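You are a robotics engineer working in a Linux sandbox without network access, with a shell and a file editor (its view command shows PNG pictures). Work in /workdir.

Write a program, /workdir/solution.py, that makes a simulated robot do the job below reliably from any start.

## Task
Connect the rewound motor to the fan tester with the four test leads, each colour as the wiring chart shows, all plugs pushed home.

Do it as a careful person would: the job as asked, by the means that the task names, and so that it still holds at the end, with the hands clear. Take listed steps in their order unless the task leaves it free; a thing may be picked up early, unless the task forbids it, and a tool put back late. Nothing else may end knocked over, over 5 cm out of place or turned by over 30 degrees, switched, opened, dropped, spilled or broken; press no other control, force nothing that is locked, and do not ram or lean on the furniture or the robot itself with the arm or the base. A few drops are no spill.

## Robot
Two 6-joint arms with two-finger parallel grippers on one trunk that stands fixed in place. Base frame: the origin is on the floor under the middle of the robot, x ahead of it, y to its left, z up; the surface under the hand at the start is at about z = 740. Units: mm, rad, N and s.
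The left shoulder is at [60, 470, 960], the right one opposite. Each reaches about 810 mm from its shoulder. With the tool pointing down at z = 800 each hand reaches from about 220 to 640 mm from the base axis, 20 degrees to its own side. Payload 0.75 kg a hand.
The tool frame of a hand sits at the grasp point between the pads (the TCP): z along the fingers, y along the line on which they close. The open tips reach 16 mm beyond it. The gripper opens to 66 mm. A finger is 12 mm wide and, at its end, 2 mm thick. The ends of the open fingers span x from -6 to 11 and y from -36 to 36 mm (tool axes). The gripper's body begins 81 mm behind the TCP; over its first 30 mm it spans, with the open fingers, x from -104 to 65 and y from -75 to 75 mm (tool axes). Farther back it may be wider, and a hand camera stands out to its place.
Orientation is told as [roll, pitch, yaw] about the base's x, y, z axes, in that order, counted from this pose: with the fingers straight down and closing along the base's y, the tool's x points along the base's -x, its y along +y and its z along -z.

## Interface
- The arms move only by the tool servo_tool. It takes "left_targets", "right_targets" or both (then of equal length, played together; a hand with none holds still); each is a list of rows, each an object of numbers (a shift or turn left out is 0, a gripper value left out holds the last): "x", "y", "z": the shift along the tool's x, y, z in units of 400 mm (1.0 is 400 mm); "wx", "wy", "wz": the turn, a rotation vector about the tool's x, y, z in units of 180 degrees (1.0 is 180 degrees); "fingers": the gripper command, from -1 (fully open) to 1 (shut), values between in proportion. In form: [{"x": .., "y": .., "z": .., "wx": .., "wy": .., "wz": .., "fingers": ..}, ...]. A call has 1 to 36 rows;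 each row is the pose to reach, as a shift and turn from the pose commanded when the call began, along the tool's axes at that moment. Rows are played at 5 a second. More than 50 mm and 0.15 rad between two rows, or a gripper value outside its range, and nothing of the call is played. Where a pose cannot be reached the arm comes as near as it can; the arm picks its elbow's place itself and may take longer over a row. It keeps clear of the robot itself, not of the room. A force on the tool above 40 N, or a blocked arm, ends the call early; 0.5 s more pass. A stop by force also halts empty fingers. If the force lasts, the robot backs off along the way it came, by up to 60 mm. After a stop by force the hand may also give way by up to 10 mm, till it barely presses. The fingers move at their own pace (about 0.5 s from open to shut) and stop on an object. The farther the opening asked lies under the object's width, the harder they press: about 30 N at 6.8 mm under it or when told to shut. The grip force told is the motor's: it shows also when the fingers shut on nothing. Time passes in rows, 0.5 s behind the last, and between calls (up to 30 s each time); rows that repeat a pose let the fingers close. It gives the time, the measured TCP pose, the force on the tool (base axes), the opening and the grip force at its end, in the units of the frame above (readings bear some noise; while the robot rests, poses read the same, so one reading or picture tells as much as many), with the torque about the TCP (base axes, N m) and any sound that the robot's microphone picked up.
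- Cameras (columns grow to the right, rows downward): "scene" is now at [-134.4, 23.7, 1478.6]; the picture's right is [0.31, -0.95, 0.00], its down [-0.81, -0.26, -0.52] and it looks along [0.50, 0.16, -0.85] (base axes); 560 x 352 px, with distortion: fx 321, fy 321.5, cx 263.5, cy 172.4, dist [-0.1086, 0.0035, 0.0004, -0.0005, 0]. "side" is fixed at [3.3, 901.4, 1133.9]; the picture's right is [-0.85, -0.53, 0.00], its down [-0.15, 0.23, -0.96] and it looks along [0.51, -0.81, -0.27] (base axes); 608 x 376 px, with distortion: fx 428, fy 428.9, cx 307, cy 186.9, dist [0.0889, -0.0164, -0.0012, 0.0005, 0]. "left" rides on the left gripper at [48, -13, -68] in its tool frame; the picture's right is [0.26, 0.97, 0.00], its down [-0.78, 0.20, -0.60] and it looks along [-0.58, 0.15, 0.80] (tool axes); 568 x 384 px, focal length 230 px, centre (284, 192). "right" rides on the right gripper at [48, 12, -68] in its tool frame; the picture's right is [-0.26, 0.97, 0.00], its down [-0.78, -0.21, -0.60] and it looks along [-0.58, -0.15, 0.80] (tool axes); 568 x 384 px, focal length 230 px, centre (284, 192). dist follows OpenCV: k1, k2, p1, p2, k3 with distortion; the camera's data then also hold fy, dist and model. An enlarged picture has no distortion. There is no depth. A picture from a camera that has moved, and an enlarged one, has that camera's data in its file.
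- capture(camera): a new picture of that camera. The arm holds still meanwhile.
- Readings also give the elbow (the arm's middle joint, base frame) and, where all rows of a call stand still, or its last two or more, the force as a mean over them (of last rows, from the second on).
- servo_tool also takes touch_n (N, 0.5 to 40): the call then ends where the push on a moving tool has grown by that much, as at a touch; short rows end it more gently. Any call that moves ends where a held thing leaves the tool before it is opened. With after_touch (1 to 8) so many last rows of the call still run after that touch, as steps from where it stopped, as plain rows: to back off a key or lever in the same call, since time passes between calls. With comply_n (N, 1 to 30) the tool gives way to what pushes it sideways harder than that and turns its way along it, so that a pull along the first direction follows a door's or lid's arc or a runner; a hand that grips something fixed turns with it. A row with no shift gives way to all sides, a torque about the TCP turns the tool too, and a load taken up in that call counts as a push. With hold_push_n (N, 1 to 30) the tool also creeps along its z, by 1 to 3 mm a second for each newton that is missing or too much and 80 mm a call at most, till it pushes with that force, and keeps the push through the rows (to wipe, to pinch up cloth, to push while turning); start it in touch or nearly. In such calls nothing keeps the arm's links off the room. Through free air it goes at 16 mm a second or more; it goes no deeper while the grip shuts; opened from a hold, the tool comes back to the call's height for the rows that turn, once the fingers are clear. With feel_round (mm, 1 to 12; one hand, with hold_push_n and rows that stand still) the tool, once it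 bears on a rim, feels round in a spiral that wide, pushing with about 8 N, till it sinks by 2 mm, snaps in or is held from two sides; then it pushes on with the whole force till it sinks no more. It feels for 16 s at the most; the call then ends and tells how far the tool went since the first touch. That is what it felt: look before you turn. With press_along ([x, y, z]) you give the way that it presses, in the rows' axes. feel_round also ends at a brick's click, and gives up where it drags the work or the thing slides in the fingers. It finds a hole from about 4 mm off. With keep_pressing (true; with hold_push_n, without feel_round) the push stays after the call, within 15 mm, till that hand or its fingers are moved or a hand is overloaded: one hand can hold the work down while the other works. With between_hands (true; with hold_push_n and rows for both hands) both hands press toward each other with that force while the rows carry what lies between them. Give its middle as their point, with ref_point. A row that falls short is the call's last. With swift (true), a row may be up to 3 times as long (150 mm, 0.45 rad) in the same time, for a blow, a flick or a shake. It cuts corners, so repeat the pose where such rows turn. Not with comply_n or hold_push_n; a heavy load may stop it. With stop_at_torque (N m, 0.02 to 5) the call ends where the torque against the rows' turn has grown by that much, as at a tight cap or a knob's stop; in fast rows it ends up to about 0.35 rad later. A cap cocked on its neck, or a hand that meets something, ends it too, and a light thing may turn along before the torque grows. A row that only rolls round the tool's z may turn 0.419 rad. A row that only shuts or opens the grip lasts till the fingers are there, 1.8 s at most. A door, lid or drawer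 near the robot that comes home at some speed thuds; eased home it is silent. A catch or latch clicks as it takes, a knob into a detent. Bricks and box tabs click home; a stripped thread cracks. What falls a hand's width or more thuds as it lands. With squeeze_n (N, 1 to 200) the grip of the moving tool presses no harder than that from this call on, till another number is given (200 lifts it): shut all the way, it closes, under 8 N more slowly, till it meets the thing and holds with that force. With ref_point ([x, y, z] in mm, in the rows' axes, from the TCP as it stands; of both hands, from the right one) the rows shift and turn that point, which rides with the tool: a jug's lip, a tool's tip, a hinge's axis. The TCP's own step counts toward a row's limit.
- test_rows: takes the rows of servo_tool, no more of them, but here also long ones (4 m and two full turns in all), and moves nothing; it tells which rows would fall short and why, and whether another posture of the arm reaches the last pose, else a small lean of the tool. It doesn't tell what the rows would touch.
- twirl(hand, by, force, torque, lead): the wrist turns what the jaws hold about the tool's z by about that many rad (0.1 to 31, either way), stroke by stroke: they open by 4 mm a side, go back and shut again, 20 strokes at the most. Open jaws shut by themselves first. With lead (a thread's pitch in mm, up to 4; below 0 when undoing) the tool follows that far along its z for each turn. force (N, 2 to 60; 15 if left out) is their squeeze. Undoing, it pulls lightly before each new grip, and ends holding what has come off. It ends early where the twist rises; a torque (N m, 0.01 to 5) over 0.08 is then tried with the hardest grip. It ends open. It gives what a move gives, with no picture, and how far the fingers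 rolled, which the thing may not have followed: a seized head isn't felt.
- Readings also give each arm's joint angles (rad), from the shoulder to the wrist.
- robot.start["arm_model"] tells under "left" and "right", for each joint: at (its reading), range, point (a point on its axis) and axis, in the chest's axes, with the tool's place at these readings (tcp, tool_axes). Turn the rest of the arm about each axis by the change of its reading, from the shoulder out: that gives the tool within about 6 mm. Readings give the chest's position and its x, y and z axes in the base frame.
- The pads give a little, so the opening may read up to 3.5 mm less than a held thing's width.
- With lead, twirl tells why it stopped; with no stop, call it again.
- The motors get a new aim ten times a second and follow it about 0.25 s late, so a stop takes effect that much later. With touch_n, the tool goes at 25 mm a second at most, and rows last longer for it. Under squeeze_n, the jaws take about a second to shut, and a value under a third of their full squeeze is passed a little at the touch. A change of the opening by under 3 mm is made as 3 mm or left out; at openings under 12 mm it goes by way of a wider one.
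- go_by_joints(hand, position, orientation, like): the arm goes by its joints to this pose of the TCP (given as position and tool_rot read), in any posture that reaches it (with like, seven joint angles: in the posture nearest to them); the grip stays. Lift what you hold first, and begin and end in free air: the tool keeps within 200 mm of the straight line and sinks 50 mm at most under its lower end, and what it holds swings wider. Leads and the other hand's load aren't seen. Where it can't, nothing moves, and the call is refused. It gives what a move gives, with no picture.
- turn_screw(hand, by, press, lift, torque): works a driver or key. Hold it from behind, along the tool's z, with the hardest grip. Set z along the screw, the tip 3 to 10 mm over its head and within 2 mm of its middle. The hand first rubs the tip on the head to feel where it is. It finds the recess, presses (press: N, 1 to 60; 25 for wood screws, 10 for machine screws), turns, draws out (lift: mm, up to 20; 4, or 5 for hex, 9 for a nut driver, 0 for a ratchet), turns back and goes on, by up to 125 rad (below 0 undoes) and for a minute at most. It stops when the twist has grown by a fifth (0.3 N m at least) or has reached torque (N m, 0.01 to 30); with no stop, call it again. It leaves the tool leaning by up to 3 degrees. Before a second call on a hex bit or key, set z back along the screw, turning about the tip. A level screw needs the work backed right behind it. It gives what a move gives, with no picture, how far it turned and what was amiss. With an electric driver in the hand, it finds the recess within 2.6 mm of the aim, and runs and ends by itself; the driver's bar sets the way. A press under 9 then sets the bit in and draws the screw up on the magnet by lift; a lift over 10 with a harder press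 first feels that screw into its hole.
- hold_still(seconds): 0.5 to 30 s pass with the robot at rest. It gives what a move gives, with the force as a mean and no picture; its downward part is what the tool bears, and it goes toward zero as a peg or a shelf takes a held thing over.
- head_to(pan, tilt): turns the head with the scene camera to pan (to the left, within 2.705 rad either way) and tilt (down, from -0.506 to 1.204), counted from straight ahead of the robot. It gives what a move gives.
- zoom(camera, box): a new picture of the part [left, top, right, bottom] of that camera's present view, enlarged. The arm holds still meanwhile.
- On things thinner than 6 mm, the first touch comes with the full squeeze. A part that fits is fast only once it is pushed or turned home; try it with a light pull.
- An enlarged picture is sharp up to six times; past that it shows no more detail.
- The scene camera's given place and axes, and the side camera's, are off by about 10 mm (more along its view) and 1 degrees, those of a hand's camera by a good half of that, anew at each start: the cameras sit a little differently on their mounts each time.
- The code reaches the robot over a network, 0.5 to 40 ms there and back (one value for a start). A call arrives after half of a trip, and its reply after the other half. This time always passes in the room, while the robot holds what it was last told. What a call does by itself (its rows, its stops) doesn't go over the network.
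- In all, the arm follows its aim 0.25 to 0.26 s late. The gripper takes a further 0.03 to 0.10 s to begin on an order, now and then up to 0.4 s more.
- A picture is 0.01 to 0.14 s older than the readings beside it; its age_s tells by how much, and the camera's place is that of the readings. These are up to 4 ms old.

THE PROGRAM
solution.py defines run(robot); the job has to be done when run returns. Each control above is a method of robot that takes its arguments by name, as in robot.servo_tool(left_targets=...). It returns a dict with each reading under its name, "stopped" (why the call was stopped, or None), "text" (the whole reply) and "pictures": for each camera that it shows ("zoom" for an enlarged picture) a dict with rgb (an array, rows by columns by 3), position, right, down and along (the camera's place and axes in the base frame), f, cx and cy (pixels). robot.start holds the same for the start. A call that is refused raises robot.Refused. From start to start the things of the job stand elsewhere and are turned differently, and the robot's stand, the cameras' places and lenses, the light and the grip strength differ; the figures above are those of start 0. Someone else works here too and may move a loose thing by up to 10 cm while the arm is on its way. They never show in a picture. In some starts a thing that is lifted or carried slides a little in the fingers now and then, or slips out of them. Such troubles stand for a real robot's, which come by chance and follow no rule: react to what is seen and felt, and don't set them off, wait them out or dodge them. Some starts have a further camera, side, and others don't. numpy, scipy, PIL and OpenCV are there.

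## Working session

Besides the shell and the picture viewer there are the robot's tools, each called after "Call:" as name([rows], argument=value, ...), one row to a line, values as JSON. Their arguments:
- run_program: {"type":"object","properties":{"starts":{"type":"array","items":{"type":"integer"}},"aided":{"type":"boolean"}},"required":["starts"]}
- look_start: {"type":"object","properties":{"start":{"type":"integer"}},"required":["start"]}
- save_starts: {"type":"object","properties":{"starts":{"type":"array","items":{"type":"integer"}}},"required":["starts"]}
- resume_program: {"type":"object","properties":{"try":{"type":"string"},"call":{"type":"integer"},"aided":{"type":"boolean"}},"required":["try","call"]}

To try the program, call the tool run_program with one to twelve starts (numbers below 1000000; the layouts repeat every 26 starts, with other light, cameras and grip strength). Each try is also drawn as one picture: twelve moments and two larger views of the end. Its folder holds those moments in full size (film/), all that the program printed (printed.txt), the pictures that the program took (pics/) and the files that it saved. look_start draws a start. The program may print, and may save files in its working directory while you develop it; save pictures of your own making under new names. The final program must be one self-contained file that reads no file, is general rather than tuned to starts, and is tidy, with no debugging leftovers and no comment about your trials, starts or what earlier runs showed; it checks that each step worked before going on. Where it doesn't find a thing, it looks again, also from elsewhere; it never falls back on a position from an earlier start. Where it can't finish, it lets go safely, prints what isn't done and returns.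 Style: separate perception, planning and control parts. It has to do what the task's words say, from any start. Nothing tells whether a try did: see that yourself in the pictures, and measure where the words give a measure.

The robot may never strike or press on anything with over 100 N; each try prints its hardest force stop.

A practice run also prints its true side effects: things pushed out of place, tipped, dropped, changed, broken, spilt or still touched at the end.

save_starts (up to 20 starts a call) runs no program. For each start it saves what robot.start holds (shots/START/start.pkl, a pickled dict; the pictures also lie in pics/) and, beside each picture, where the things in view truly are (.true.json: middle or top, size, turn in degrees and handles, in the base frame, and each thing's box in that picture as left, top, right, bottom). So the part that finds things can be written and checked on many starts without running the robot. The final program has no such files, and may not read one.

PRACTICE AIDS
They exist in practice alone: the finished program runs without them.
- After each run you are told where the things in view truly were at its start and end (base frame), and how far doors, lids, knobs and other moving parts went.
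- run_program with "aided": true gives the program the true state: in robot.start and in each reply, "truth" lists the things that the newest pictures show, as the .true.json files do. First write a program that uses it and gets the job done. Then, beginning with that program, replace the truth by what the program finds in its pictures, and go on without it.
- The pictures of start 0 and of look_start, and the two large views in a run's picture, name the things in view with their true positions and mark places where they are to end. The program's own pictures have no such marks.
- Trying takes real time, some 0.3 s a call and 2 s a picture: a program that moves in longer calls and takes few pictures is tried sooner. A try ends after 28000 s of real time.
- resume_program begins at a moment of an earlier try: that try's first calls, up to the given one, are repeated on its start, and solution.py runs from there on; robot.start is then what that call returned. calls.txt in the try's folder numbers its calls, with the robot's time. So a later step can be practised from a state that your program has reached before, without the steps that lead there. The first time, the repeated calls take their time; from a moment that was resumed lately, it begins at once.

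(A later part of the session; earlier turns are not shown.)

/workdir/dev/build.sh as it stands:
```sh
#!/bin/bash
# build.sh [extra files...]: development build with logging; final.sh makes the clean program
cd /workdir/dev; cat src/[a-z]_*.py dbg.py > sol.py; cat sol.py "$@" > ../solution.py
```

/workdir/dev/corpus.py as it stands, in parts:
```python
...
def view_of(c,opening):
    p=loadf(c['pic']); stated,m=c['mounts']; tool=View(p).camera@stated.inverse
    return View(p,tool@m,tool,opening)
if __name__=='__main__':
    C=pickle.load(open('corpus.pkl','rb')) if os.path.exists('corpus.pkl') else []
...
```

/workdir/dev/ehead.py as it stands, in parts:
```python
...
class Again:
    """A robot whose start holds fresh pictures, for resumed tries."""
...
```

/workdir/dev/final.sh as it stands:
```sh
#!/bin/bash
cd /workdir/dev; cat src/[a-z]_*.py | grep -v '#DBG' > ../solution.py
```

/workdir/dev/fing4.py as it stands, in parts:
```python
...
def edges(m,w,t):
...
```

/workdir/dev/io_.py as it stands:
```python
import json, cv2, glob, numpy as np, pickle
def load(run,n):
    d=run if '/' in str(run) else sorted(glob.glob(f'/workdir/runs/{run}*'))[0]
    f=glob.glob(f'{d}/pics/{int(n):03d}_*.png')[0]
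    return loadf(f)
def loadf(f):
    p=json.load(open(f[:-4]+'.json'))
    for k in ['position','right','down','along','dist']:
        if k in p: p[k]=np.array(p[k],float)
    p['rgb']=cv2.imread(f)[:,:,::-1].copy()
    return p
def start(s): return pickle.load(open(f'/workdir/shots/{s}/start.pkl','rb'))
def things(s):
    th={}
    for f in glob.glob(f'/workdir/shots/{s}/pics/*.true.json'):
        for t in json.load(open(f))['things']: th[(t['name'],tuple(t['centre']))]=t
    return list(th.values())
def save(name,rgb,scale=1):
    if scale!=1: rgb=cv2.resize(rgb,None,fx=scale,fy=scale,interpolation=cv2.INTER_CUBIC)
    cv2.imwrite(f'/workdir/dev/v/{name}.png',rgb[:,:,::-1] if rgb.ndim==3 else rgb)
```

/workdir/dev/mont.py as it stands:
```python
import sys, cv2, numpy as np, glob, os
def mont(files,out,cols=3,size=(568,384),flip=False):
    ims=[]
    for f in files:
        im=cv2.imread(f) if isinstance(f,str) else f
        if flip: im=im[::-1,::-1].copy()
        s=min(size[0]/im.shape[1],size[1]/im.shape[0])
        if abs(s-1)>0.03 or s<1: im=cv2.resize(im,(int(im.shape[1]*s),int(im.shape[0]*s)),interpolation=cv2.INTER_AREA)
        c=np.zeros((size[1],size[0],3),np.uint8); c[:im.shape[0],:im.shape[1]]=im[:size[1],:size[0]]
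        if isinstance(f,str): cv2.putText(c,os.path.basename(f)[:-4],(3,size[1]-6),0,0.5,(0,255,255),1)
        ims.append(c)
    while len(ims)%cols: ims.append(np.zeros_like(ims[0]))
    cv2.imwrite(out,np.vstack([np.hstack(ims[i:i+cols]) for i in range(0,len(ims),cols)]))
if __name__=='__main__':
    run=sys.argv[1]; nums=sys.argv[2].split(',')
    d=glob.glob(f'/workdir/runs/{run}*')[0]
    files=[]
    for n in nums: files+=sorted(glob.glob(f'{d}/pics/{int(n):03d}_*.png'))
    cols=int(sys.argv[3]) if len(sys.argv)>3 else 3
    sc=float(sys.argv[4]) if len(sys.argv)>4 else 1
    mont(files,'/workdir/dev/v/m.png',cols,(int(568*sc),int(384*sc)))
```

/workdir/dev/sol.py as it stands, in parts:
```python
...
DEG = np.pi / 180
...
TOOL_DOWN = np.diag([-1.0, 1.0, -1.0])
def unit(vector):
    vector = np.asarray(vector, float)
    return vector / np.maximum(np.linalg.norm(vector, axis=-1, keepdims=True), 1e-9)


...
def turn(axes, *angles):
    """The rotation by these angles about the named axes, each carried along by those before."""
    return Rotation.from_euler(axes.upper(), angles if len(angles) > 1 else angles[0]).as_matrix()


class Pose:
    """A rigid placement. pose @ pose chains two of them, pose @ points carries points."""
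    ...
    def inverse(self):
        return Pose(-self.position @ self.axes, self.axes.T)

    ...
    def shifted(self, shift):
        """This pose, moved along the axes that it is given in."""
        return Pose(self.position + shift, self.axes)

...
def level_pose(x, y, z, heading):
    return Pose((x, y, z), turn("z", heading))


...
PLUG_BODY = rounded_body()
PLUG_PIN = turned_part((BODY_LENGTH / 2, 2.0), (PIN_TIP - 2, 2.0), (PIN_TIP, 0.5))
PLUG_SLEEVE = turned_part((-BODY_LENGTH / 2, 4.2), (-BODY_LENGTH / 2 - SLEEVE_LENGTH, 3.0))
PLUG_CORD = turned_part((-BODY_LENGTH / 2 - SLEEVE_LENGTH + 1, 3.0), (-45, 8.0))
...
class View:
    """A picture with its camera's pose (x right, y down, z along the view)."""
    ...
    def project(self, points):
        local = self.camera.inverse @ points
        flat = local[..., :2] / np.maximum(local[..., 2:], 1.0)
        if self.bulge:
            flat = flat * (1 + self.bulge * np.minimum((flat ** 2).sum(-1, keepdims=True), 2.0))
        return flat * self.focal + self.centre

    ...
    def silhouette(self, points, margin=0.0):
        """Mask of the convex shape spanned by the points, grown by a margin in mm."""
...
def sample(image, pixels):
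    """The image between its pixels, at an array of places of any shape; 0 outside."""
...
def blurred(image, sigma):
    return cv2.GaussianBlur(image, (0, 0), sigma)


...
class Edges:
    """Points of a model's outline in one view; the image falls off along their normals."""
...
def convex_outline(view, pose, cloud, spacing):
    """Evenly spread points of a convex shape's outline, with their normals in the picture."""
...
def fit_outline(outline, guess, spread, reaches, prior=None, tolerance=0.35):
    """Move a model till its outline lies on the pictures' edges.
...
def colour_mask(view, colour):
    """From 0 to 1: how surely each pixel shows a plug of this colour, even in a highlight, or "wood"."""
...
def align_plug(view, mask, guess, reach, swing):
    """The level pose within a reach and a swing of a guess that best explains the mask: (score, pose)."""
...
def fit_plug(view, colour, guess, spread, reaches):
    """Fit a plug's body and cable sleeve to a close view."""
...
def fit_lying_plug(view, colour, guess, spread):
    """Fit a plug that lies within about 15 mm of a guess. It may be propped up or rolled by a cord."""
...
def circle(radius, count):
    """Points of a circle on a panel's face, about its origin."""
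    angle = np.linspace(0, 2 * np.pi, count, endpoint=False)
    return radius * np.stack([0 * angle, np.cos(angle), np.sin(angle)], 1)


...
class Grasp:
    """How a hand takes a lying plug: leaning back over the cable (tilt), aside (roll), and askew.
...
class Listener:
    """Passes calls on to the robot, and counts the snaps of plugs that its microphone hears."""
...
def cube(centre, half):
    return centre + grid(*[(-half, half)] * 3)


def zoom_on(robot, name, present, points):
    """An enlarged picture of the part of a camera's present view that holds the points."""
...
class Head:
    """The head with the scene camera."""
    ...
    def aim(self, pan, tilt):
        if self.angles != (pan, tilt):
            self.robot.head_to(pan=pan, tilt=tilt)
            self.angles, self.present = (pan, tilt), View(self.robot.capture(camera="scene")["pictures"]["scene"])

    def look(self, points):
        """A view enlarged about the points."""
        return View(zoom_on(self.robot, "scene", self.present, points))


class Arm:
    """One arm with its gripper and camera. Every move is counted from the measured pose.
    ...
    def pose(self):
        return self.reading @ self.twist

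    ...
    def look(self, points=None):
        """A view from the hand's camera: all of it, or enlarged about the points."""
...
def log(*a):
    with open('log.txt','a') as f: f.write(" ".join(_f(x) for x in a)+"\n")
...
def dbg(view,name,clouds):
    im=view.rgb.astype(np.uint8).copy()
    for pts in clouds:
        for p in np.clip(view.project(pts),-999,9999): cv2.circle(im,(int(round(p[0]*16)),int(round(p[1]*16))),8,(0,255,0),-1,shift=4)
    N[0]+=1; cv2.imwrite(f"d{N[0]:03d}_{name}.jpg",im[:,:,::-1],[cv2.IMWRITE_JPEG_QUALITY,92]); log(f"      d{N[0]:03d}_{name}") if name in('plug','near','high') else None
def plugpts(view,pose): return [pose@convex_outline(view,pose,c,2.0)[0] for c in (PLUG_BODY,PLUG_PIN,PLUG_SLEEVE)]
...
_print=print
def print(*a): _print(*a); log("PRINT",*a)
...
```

View /workdir/dev/v/m.png

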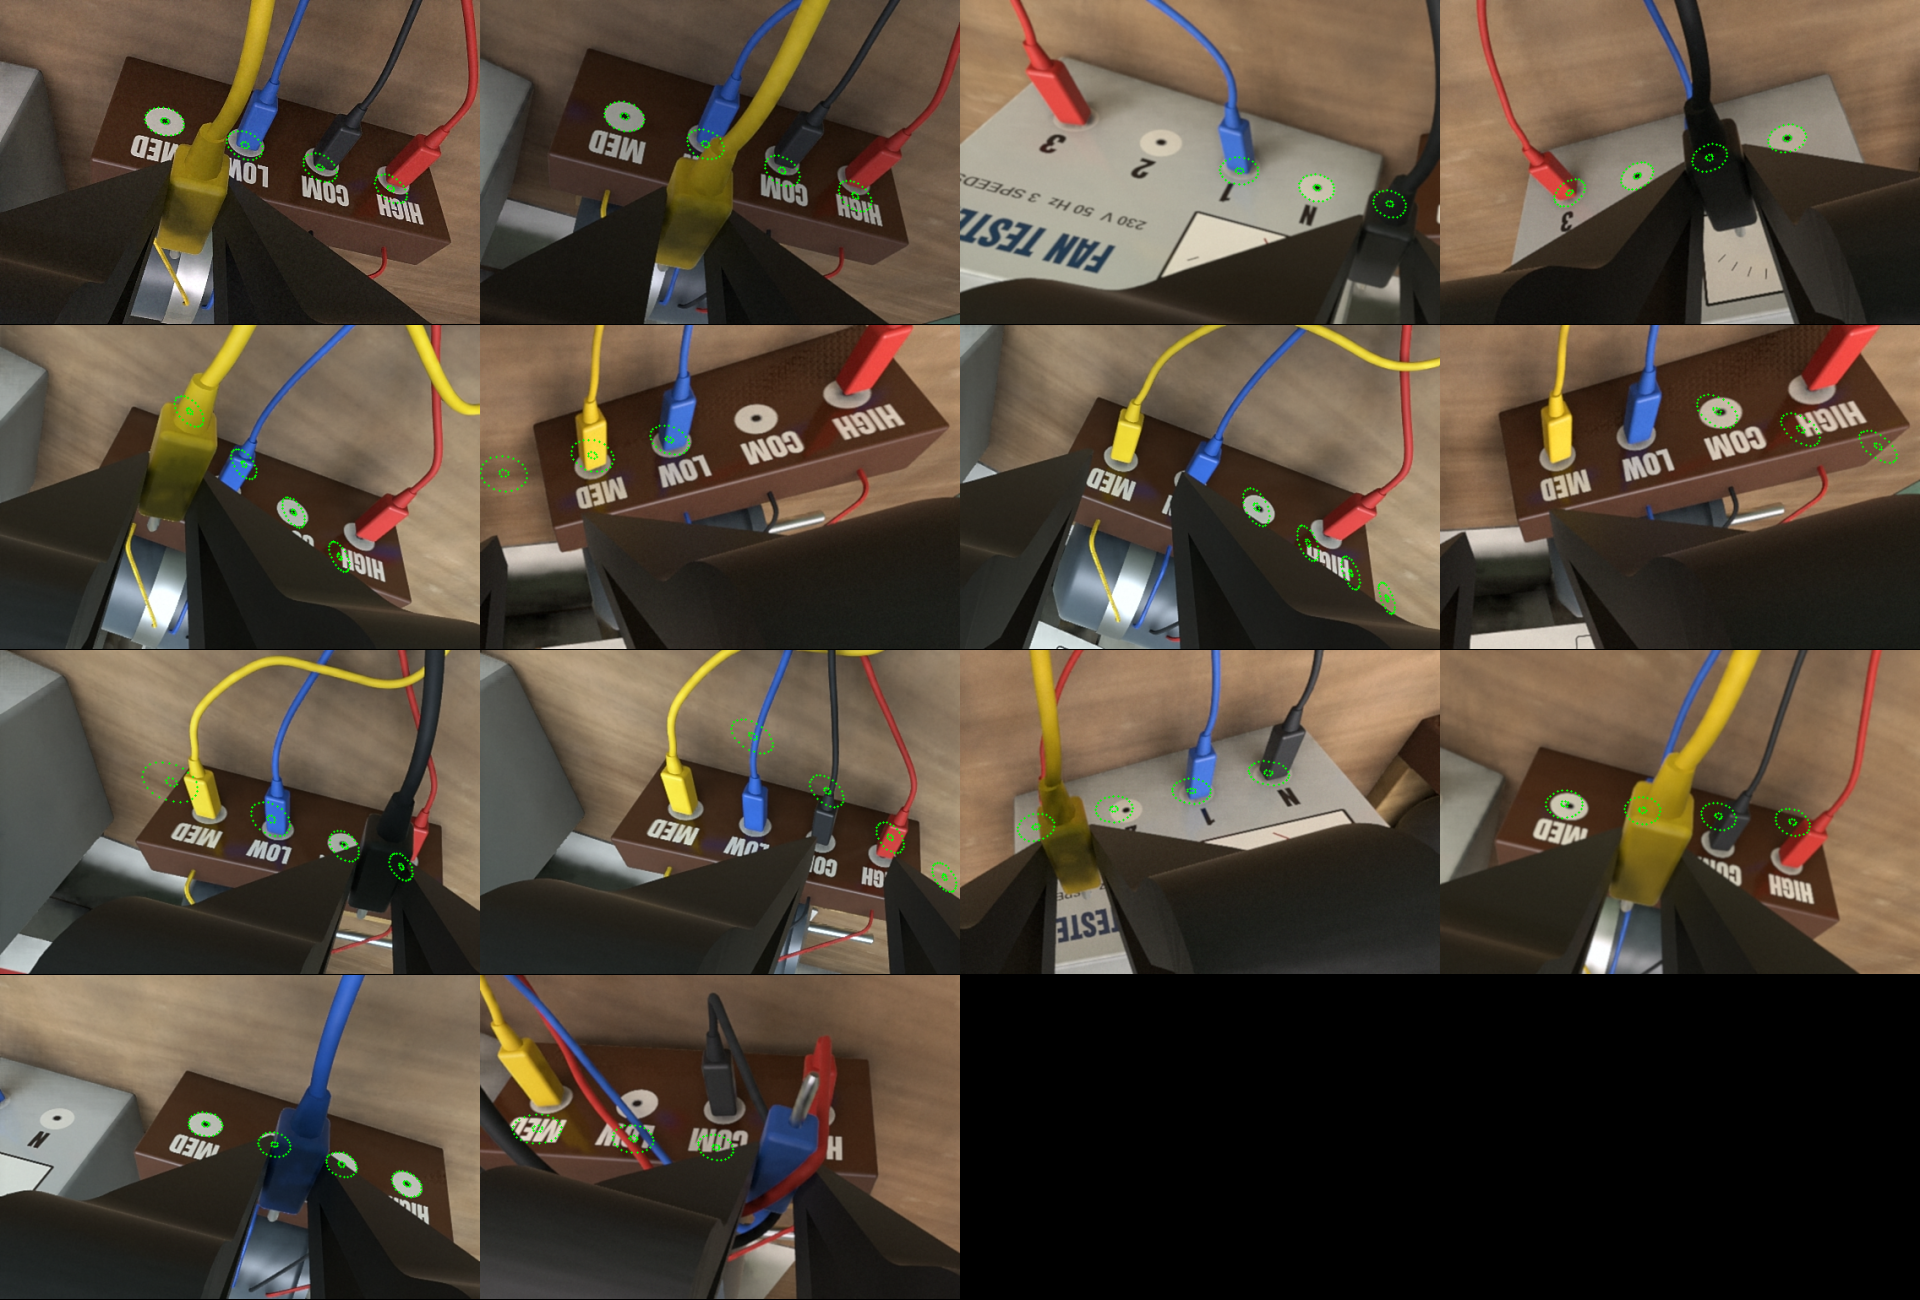

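```bash
cd /workdir/dev; cat > t18.py <<'E'
from corpus import *
from mont import mont
C=[c for c in pickle.load(open('corpus.pkl','rb')) if c['kind']=='plug' and c['before'].startswith('refit')]
import collections
S=collections.defaultdict(list)
for c in C:
    n=[float(x) for x in re.findall(r'-?\d+\.?\d*',c['before'])]; S[c['choice'].split()[1],c['side'],min(c['nth'],3)].append((n[2],n[6]))
for k in sorted(S): a=np.array(S[k]); print(k,len(a),np.percentile(a[:,0],(0,10,50,90,100)),np.round(np.percentile(a[:,1],(0,10,50))*100))
B=[c for c in C if 'black' in c['choice'] and c['nth']==2]
B.sort(key=lambda c:float(c['before'].split()[-2]))
ims=[]
for c in B[:3]+B[5::7][:3]:
    v=view_of(c,23); rgb=blurred(v.rgb,1.2)
    n=lambda a:cv2.cvtColor(np.clip((a-np.percentile(a,1))/(np.percentile(a,99)-np.percentile(a,1))*255,0,255).astype(np.uint8),cv2.COLOR_GRAY2BGR)
    L=np.log(rgb+6)
    ims.append([cv2.imread(c['overlay']),n(rgb@np.float32((-2,0,1))),n(L[...,2]-L[...,0]),n(rgb[...,2]-rgb[...,0])])
mont([i[k] for k in range(4) for i in ims],'v/m.png',6,(320,216))
E
python3 t18.py
```

```text
('black', 'left', 0) 33 [728.7 734.1 743.8 751.3 756.6] [74. 86. 95.]
('black', 'left', 1) 32 [727.9 737.6 743.3 749.1 761.5] [71. 72. 92.]
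('black', 'left', 2) 31 [727.7 738.  743.2 748.6 753.3] [57. 68. 89.]
('black', 'left', 3) 78 [732.1 736.3 743.6 751.4 754.8] [50. 63. 84.]
('black', 'right', 0) 9 [742.3 742.5 747.5 755.6 755.8] [39. 77. 97.]
('black', 'right', 1) 9 [742.7 742.7 746.5 751.9 752.2] [87. 93. 98.]
('black', 'right', 2) 9 [743.4 743.5 746.2 752.  752.3] [79. 88. 95.]
('black', 'right', 3) 22 [741.9 744.1 747.  749.4 753.2] [66. 75. 90.]
('blue', 'left', 0) 20 [739.2 741.  745.8 753.2 756.1] [ 80.  86. 100.]
('blue', 'left', 1) 20 [741.3 742.4 746.  750.4 753. ] [ 74.  88. 100.]
('blue', 'left', 2) 20 [742.2 742.7 746.3 750.1 755.7] [ 77.  82. 100.]
('blue', 'left', 3) 26 [742.6 743.5 746.  751.7 755.7] [ 71.  76. 100.]
('blue', 'right', 0) 24 [730.3 737.3 749.4 757.2 765.3] [ 82.  87. 100.]
('blue', 'right', 1) 24 [732.8 739.6 748.  752.8 764.6] [ 86.  89. 100.]
('blue', 'right', 2) 24 [733.9 740.7 748.7 754.1 763.9] [ 62.  82. 100.]
('blue', 'right', 3) 28 [734.4 742.3 749.5 754.6 759. ] [70. 79. 98.]
('red', 'left', 0) 15 [732.2 734.3 744.6 749.3 751.5] [ 84.  88. 100.]
('red', 'left', 1) 15 [739.1 739.5 743.6 746.6 748.6] [73. 75. 96.]
('red', 'left', 2) 15 [739.8 740.3 744.4 747.7 748.9] [72. 81. 99.]
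('red', 'left', 3) 24 [741.4 741.9 745.5 747.8 748.5] [70. 72. 98.]
('red', 'right', 0) 11 [736.1 737.8 743.2 750.4 757.1] [ 85.  86. 100.]
('red', 'right', 1) 11 [739.5 740.8 742.9 748.7 750.5] [ 74.  87. 100.]
('red', 'right', 2) 11 [741.5 741.6 744.4 749.4 752.5] [76. 78. 95.]
('red', 'right', 3) 17 [741.6 742.3 743.9 749.5 753.8] [ 73.  77. 100.]
('yellow', 'left', 0) 21 [732.1 735.7 742.9 750.  763.9] [40. 50. 99.]
('yellow', 'left', 1) 19 [730.2 738.3 743.8 748.8 767.1] [58. 76. 98.]
('yellow', 'left', 2) 19 [736.7 739.1 744.  746.8 763.5] [48. 68. 94.]
('yellow', 'left', 3) 23 [740.1 740.5 744.4 747.6 759.3] [37. 70. 86.]
('yellow', 'right', 0) 9 [739.4 740.4 745.2 751.  754.4] [78. 79. 90.]
('yellow', 'right', 1) 9 [738.7 741.4 744.1 749.5 751.5] [86. 86. 93.]
('yellow', 'right', 2) 9 [741.2 741.4 743.1 750.1 752. ] [78. 85. 89.]
('yellow', 'right', 3) 9 [742.3 743.  745.6 751.  753. ] [77. 79. 94.]
```

View /workdir/dev/v/m.png

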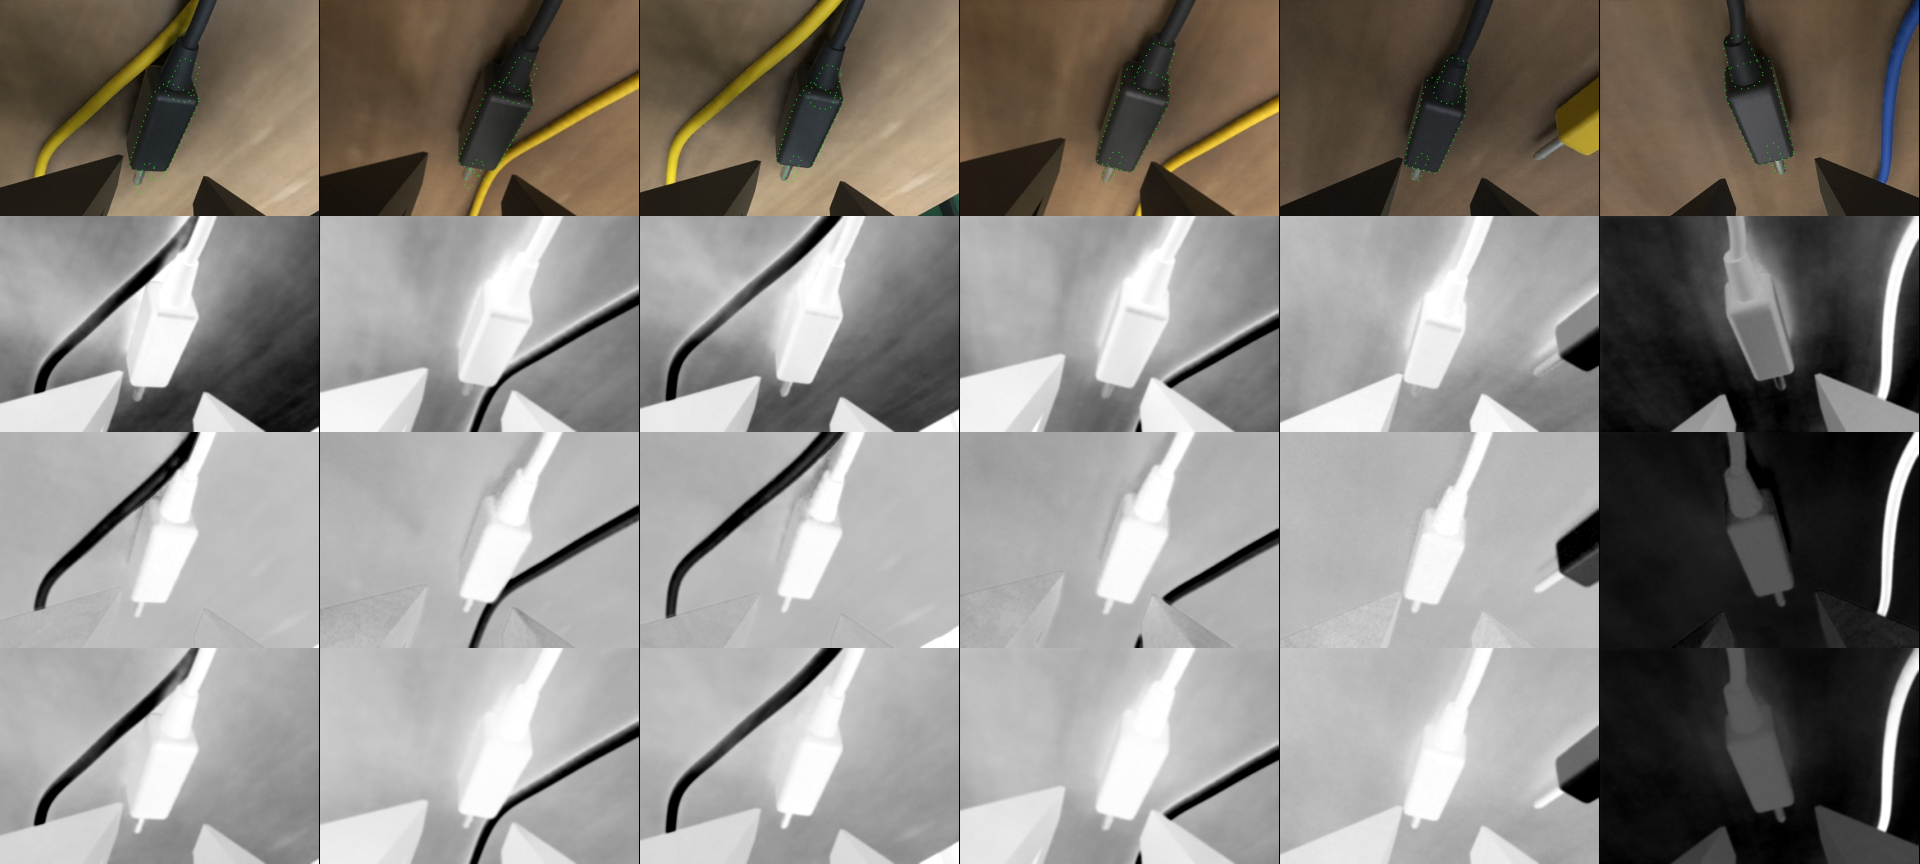

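```bash
cd /workdir/dev; cat > t19.py <<'E'
from corpus import *
from mont import mont
import time
C=[c for c in pickle.load(open('corpus.pkl','rb')) if c['kind']=='plug' and c['before'].startswith('refit')]
def old(c):
    n=[float(x) for x in re.findall(r'-?\d+\.?\d*',c['before'])]; return Pose(n[:3],Rotation.from_euler('ZXY',np.array(n[3:6])*DEG).as_matrix()),n[6]
def opening(c):
    n=[float(x) for x in re.findall(r'-?\d+\.?\d*',c['choice'].split('(')[1])]; return Grasp('left',n[0]*DEG,n[1]*DEG,n[2]*DEG,n[3]).opening
def draw(v,pose,text):
    im=np.clip(255*(v.rgb/255)**0.6,0,255).astype(np.uint8)[:,:,::-1].copy()
    for pts in plugpts(v,pose):
        for p in v.project(pts): cv2.circle(im,(int(p[0]),int(p[1])),2,(0,255,0),-1)
    cv2.putText(im,text,(3,25),0,0.8,(0,255,255),2); return im
if __name__=='__main__':
  B=[c for c in C if 'black' in c['choice'] and old(c)[1]<0.8]
  print(len(B)); ims=[]
  for c in B[::2][:24]:
    v=view_of(c,opening(c)); p,sh=old(c); p=p.level
    # twist unknown: realign
    _,al=align_plug(v,colour_mask(v,'black'),level_pose(*(p.position+(p.position-v.camera.position)*(746.5-p.position[2])/(p.position[2]-v.camera.position[2])),p.heading),21,12)
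    ray=unit(al.position-v.camera.position)
    fits=[fit_plug(v,'black',al.shifted(d*ray)@Pose((a,b,0)),(4,4,3,.05,.05,.05),(2,1,1)) for d in (-15,-10,-5,0,5,10) for a in (-3,0) for b in (-1.5,0,1.5)]
    f=max(fits,key=lambda f:f.count*f.share)
    ims.append(draw(v,f.pose,'%.0f %.2f <- %.0f %.2f'%(f.pose.position[2],f.share,p.position[2],sh)))
  mont(ims,'v/m.png',6,(320,216))
E
time python3 t19.py
```

```text
62
real	0m12.101s
user	0m12.095s
sys	0m0.144s
```

View /workdir/dev/v/m.png

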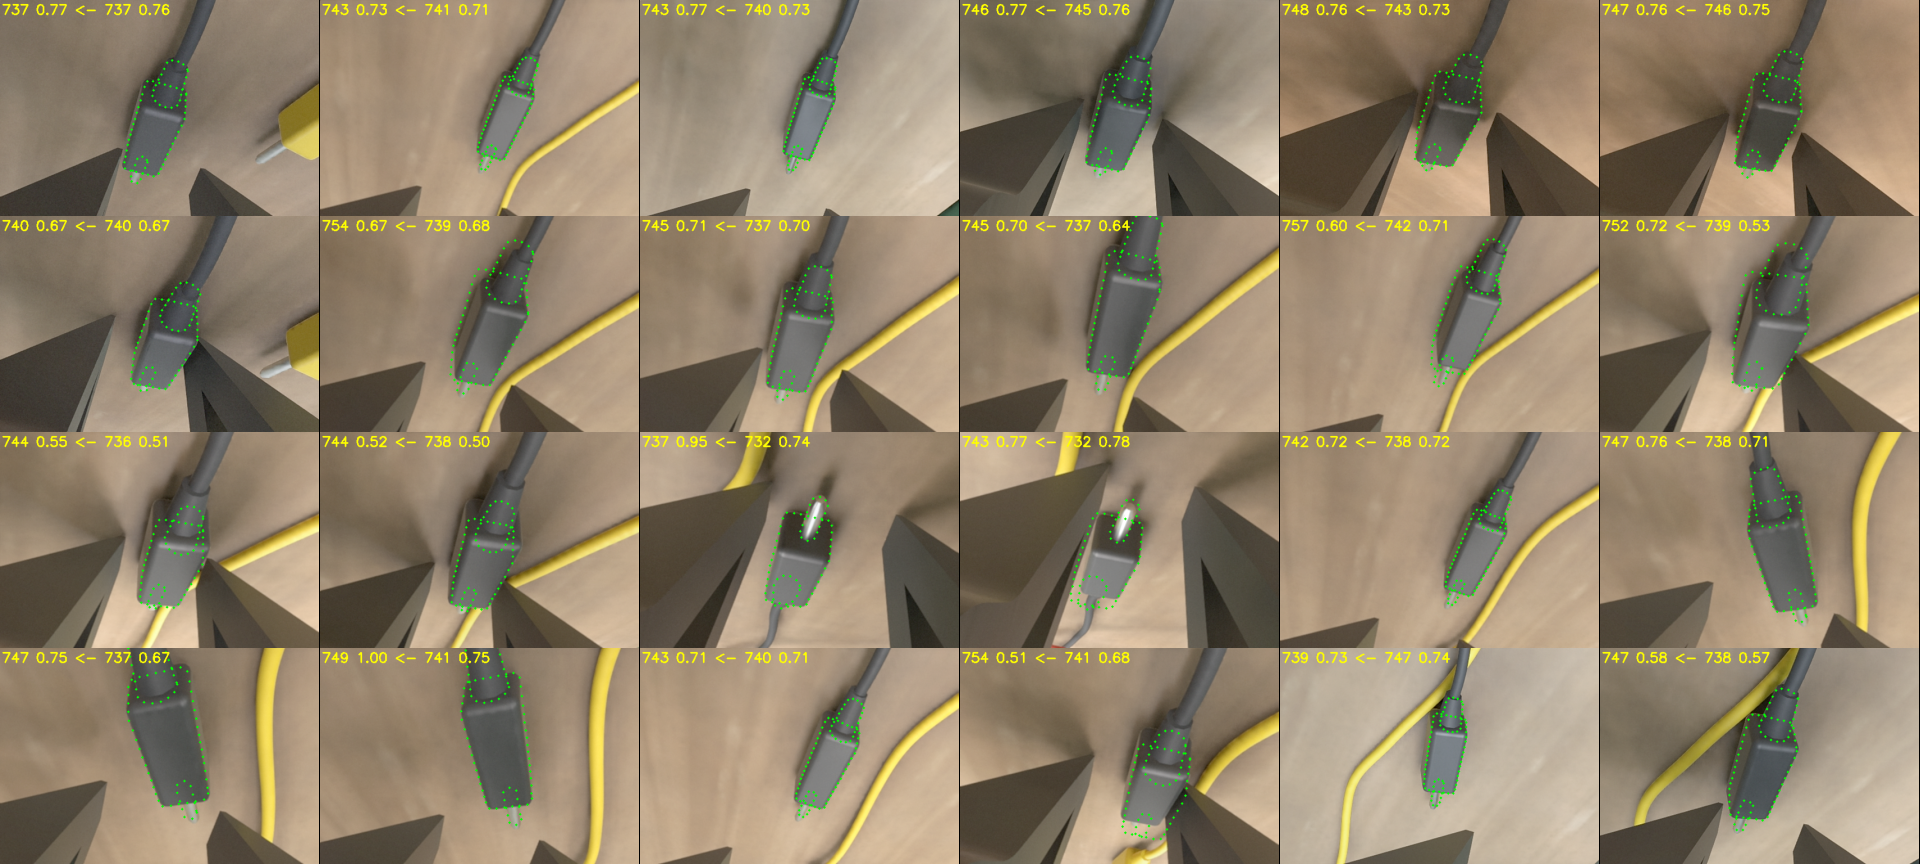

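```bash
cd /workdir/dev; cat > t20.py <<'E'
from t19 import *
HALF=np.array([15,6.5,6.5])
FACES=[(n,PLUG_BODY[PLUG_BODY@n>HALF@np.abs(n)-float(sys.argv[1])]) for n in np.r_[np.eye(3),-np.eye(3)]]
def fit_black(view,guess,spread,reaches):
    L=np.log(blurred(view.rgb,1.0)+6); image=(L[...,2]-L[...,0])*float(sys.argv[2])
    def outline(pose):
        eye=pose.inverse@view.camera.position
        parts=[f for n,f in FACES if unit(eye-f.mean(0))@n>0.4]+[PLUG_SLEEVE]
        shapes=[view.silhouette(pose@p,0.5) for p in parts+[PLUG_PIN,PLUG_CORD]]; total=sum(shapes); edges=[]
        for part,shape in zip(parts,shapes):
            points,normals=convex_outline(view,pose,part,0.5)
            free=sample(total-shape,view.project(pose@points))<0.1
            edges.append(Edges(view,image,points[free],normals[free],12.0))
        return edges
    return fit_outline(outline,guess,spread,reaches)
sol.fit_plug=lambda v,c,g,s,r:fit_black(v,g,s,r)
B=[c for c in C if 'black' in c['choice']]; ims=[]; R=[]
for c in B:
    v=view_of(c,opening(c)); p,sh=old(c); p=p.level
    g=level_pose(*(p.position+(p.position-v.camera.position)*(746.5-p.position[2])/(p.position[2]-v.camera.position[2])),p.heading)
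    f=sol.fit_lying_plug(v,'black',g,(4,4,3,.05,.05,.05)); R.append((f.share,sh,f.pose.position[2],p.position[2],f.count))
    ims.append(draw(v,f.pose,'%.0f %.2f <- %.0f %.2f'%(f.pose.position[2],f.share,p.position[2],sh)))
R=np.array(R); print(np.percentile(R*(100,100,1,1,1),(0,5,25,50,75,95),axis=0)); g=R[:,1]>.93; print('dz good',np.percentile(R[g,2]-R[g,3],(5,25,50,75,95)))
o=list(np.argsort(R[:,0])[:12])+list(np.argsort(R[:,1])[:24:2])
mont([ims[i] for i in o],'v/m.png',6,(320,216))
E
time python3 t20.py 0.45 150
```

```text
[[ 41.8  39.  742.  727.7  30. ]
 [ 51.4  63.1 743.9 734.4  43.1]
 [ 70.4  78.5 745.7 741.3  84.5]
 [ 82.4  91.  747.2 743.9 112. ]
 [ 86.9  97.  748.7 747.6 132.5]
 [ 92.7 100.  750.5 753.3 151.9]]
dz good [-7.7 -1.2  0.8  3.   6.3]
real	1m43.048s
user	1m29.016s
sys	0m13.537s
```

View /workdir/dev/v/m.png

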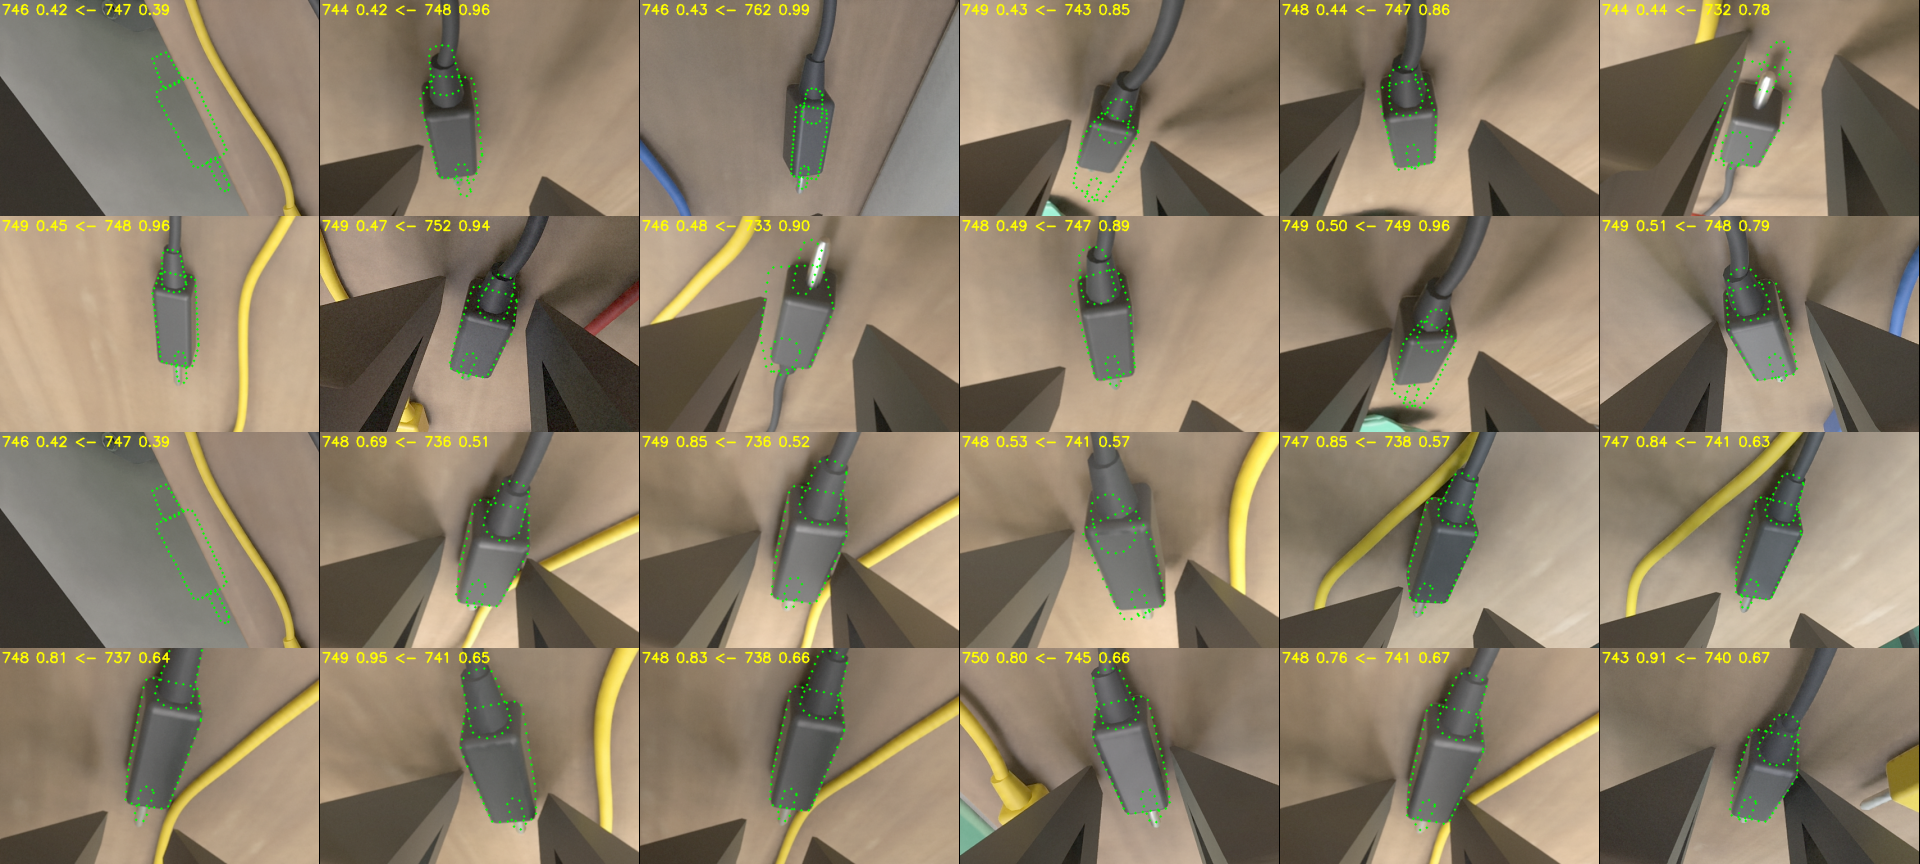

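```bash
cd /workdir/dev; cat > t20.py <<'E'
from t19 import *
def fit_black(view,guess,spread,reaches):
    if not hasattr(view,'im'):
        b=blurred(view.rgb,0.9); L=np.log(b+6); view.im=(L[...,2]-L[...,0])*float(sys.argv[2])+b@np.float32((-2,0,1))*float(sys.argv[1])
    def outline(pose):
        edges = []
        for part, others in ((PLUG_BODY, (PLUG_PIN, PLUG_SLEEVE, PLUG_CORD)), (PLUG_SLEEVE, (PLUG_BODY, PLUG_CORD))):
            points, normals = convex_outline(view, pose, part, 0.5)
            covered = sum(view.silhouette(pose @ other, 0.5) for other in others)
            free = sample(covered, view.project(pose @ points)) < 0.1
            if sys.argv[3]=='1':
                eye=pose.inverse@view.camera.position
                free&=(points[:,2]>4)|(points[:,0]*np.sign(eye[0])>13.6)|(part is PLUG_SLEEVE)
            edges.append(Edges(view, view.im, points[free], normals[free], 12.0))
        return edges
    return fit_outline(outline,guess,spread,reaches)
sol.fit_plug=lambda v,c,g,s,r:fit_black(v,g,s,r)
B=[c for c in C if 'black' in c['choice'] and old(c)[1]>0.4]; ims=[]; R=[]
for c in B:
    v=view_of(c,opening(c)); p,sh=old(c)
    if sh<0.8: p=level_pose(*(p.position+(p.position-v.camera.position)*(746.5-p.position[2])/(p.position[2]-v.camera.position[2])),p.heading)
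    _,al=align_plug(v,colour_mask(v,'black'),p.level,21,12); g=Pose(al.position,turn('z',al.heading-p.heading)@p.axes)
    f=sol.fit_lying_plug(v,'black',g,(4,4,3,.05,.05,.05)); R.append((f.share,sh,f.pose.position[2],old(c)[0].position[2],f.count))
    ims.append(draw(v,f.pose,'%.0f %.2f <- %.0f %.2f'%(f.pose.position[2],f.share,R[-1][3],sh)))
R=np.array(R); print(np.percentile(R*(100,100,1,1,1),(0,5,25,50,75,95),axis=0).T); g=R[:,1]>.93; print('dz good',np.percentile(R[g,2]-R[g,3],(5,25,50,75,95)))
o=list(np.argsort(R[:,0])[:12])+list(np.argsort(R[:,1])[:24:2])
mont([ims[i] for i in o],'v/m%s.png'%sys.argv[3],6,(320,216))
E
(OMP_NUM_THREADS=1 python3 t20.py 0.5 150 0 > v/a.txt &  OMP_NUM_THREADS=1 python3 t20.py 0.5 150 1 > v/b.txt; wait); cat v/a.txt v/b.txt
```

```text
[[ 27.6  63.5  76.1  85.8  92.5  98.3]
 [ 50.   64.   79.   91.   97.  100. ]
 [726.  738.3 742.4 744.3 746.9 752.6]
 [727.7 734.3 741.3 743.9 747.6 753.3]
 [ 27.   52.  106.2 127.  146.  167.9]]
dz good [-2.9 -1.6 -1.  -0.5  0.4]
[[ 38.2  67.1  85.2  91.8  97.  100. ]
 [ 50.   64.   79.   91.   97.  100. ]
 [726.7 737.8 743.1 746.  747.7 752.4]
 [727.7 734.3 741.3 743.9 747.6 753.3]
 [ 20.   45.   70.2  89.5 101.  140.8]]
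dz good [-2.8 -1.5 -0.6 -0.1  0.8]
```

View /workdir/dev/v/m1.png

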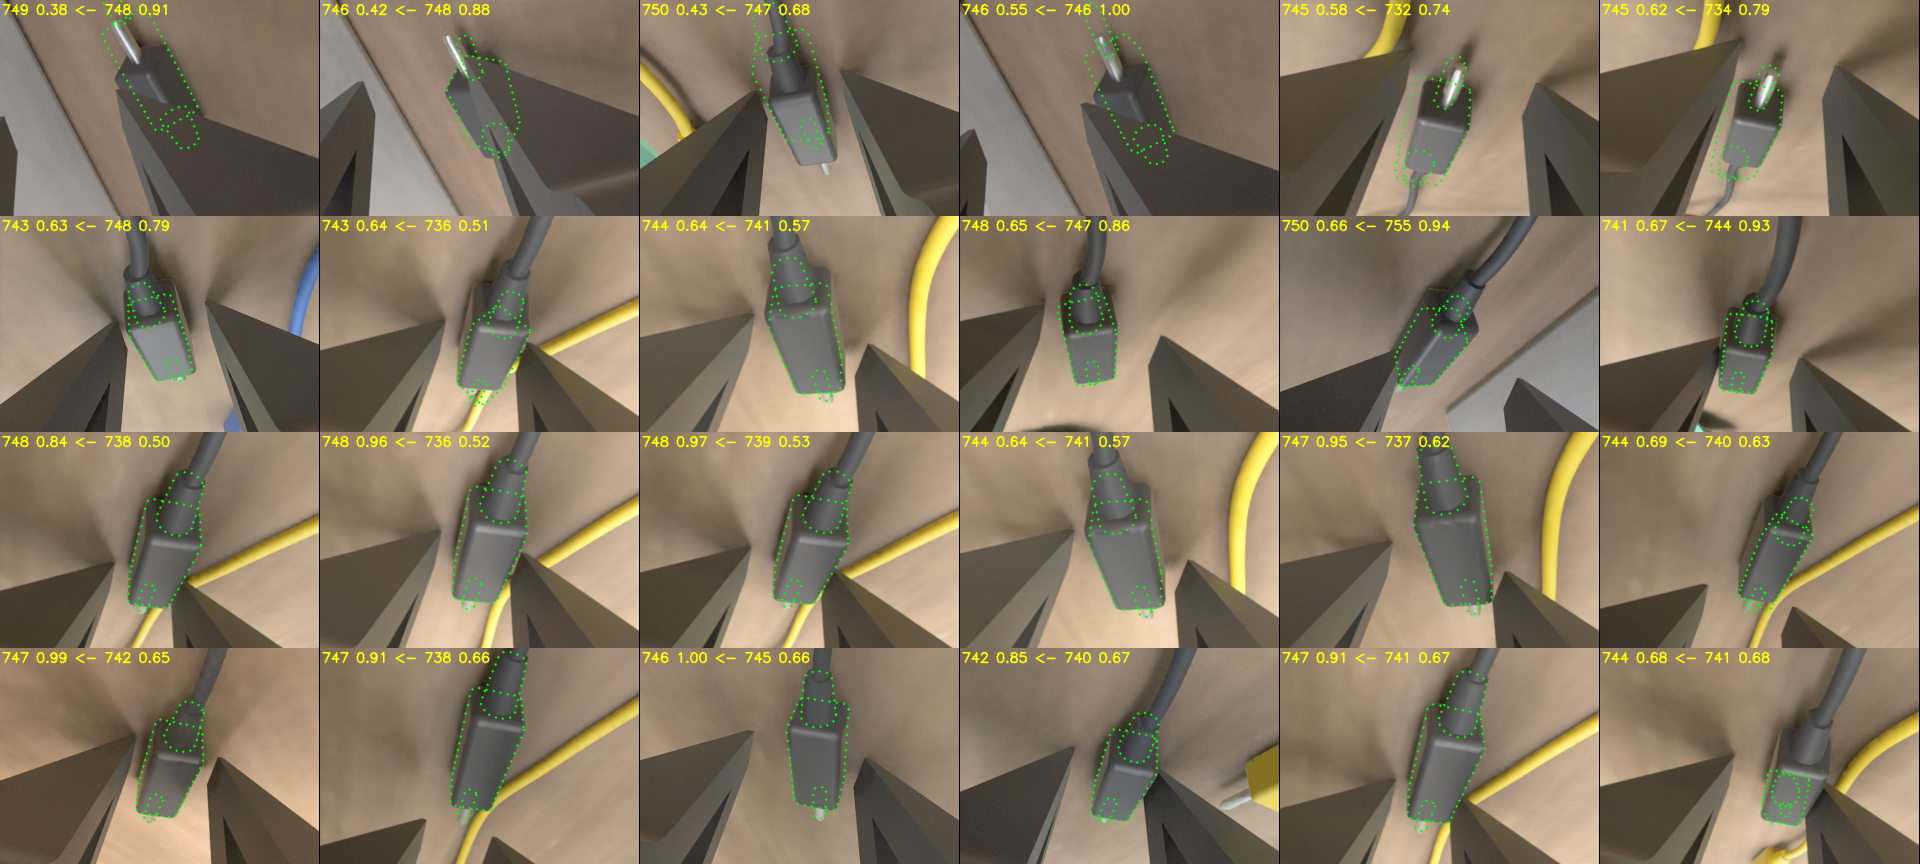

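```bash
cd /workdir/dev; cat > e14.py <<'E'
def run(robot):
    r=Again(robot); a=Arm(Listener(r),'left'); h=Head(a.robot); h.aim(0.5,0.7)
    _print(a.pose.position,Rotation.from_matrix(a.pose.axes@TOOL_DOWN).as_euler('xyz')/DEG,a.force,a.opening)
    dbg(h.look(np.r_[cube(a.pose@(0,0,-40),90),cube(np.array((400,200,800)),100)]),'h',[])
    dbg(h.look(cube(a.pose@(0,0,-40),70)),'h',[])
    dbg(View(robot.capture(camera='left')['pictures']['left']),'l',[])
    s=View(robot.capture(camera='side')['pictures']['side']); dbg(View(zoom_on(robot,'side',s,cube(a.pose@(0,0,-40),100))),'c',[])
E
./build.sh ehead.py e14.py
```

```text
(no output)
```

Call:
resume_program(try="042_start7", call=486)

```text
start 7: the program ran to its end; ended at 752 s after 10 calls; force stops 0; side effects: tl red lead is still touched; picture: runs/044_start7/film.png
truly, at the start (base frame, mm): yellow test lead middle [254.0, 100.0, 743.0]; yellow test plug middle [294.0, 369.0, 746.0], turned -25.0 degrees; yellow test plug middle [208.0, -168.0, 746.0], turned 62.0 degrees; black test lead middle [261.0, 24.0, 743.0]; black test plug middle [226.0, 281.0, 746.0], turned -81.0 degrees; black test plug middle [289.0, -231.0, 746.0], turned -11.0 degrees; red test lead middle [341.0, 87.0, 744.0]; red test plug middle [377.0, 350.0, 746.0], turned -87.0 degrees; red test plug middle [352.0, -133.0, 749.0], turned -26.0 degrees; blue test lead middle [341.0, -48.0, 743.0]; blue test plug middle [349.0, 210.0, 746.0], turned 161.0 degrees; blue test plug middle [320.0, -303.0, 746.0], turned -11.0 degrees; rewound motor middle [507.0, 118.0, 805.0], turned -90.0 degrees; fan tester middle [503.0, -128.0, 815.0], turned -103.0 degrees; wiring chart middle [713.0, 5.0, 928.0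], turned -93.0 degrees; cabin fan rotor middle [287.0, -474.0, 754.0], turned -50.0 degrees
truly, at the end (base frame, mm): yellow test lead middle [425.0, 182.0, 856.0]; yellow test plug middle [374.0, 198.0, 825.0], turned -161.0 degrees; yellow test plug middle [451.0, -7.0, 788.0], turned 17.0 degrees; black test lead middle [416.0, 194.0, 844.0]; black test plug middle [408.0, 283.0, 825.0], turned -173.0 degrees; black test plug middle [537.0, 25.0, 788.0], turned -156.0 degrees; red test lead middle [383.0, 227.0, 862.0]; red test plug middle [425.0, 326.0, 826.0], turned -158.0 degrees; red test plug middle [408.0, -22.0, 789.0], turned 10.0 degrees; blue test lead middle [402.0, 197.0, 836.0]; blue test plug middle [402.0, 359.0, 767.0], turned -81.0 degrees; blue test plug middle [494.0, 9.0, 788.0], turned -158.0 degrees; rewound motor middle [480.0, 229.0, 820.0], turned -112.0 degrees; knurled thumb screw middle [288.0, -622.0, 757.0], turned -90.0 degrees; cabin fan rotor middle [287.0, -474.0, 754.0], turned -50.0 degrees; knurled thumb screw middle [242.0, -622.0, 757.0], turned -90.0 degrees
[367.3 393.3 936.9] [ 5.5  2.6 14.7] [ 16.7 -23.9 -21.2] 27.3
```

```bash
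cd /workdir/dev; python3 -c "
from mont import mont
import glob
f=sorted(glob.glob('../runs/044_start7/d0*.jpg')); mont(f[:4],'v/m.png',2,(640,420))"
```

```text
(no output)
```

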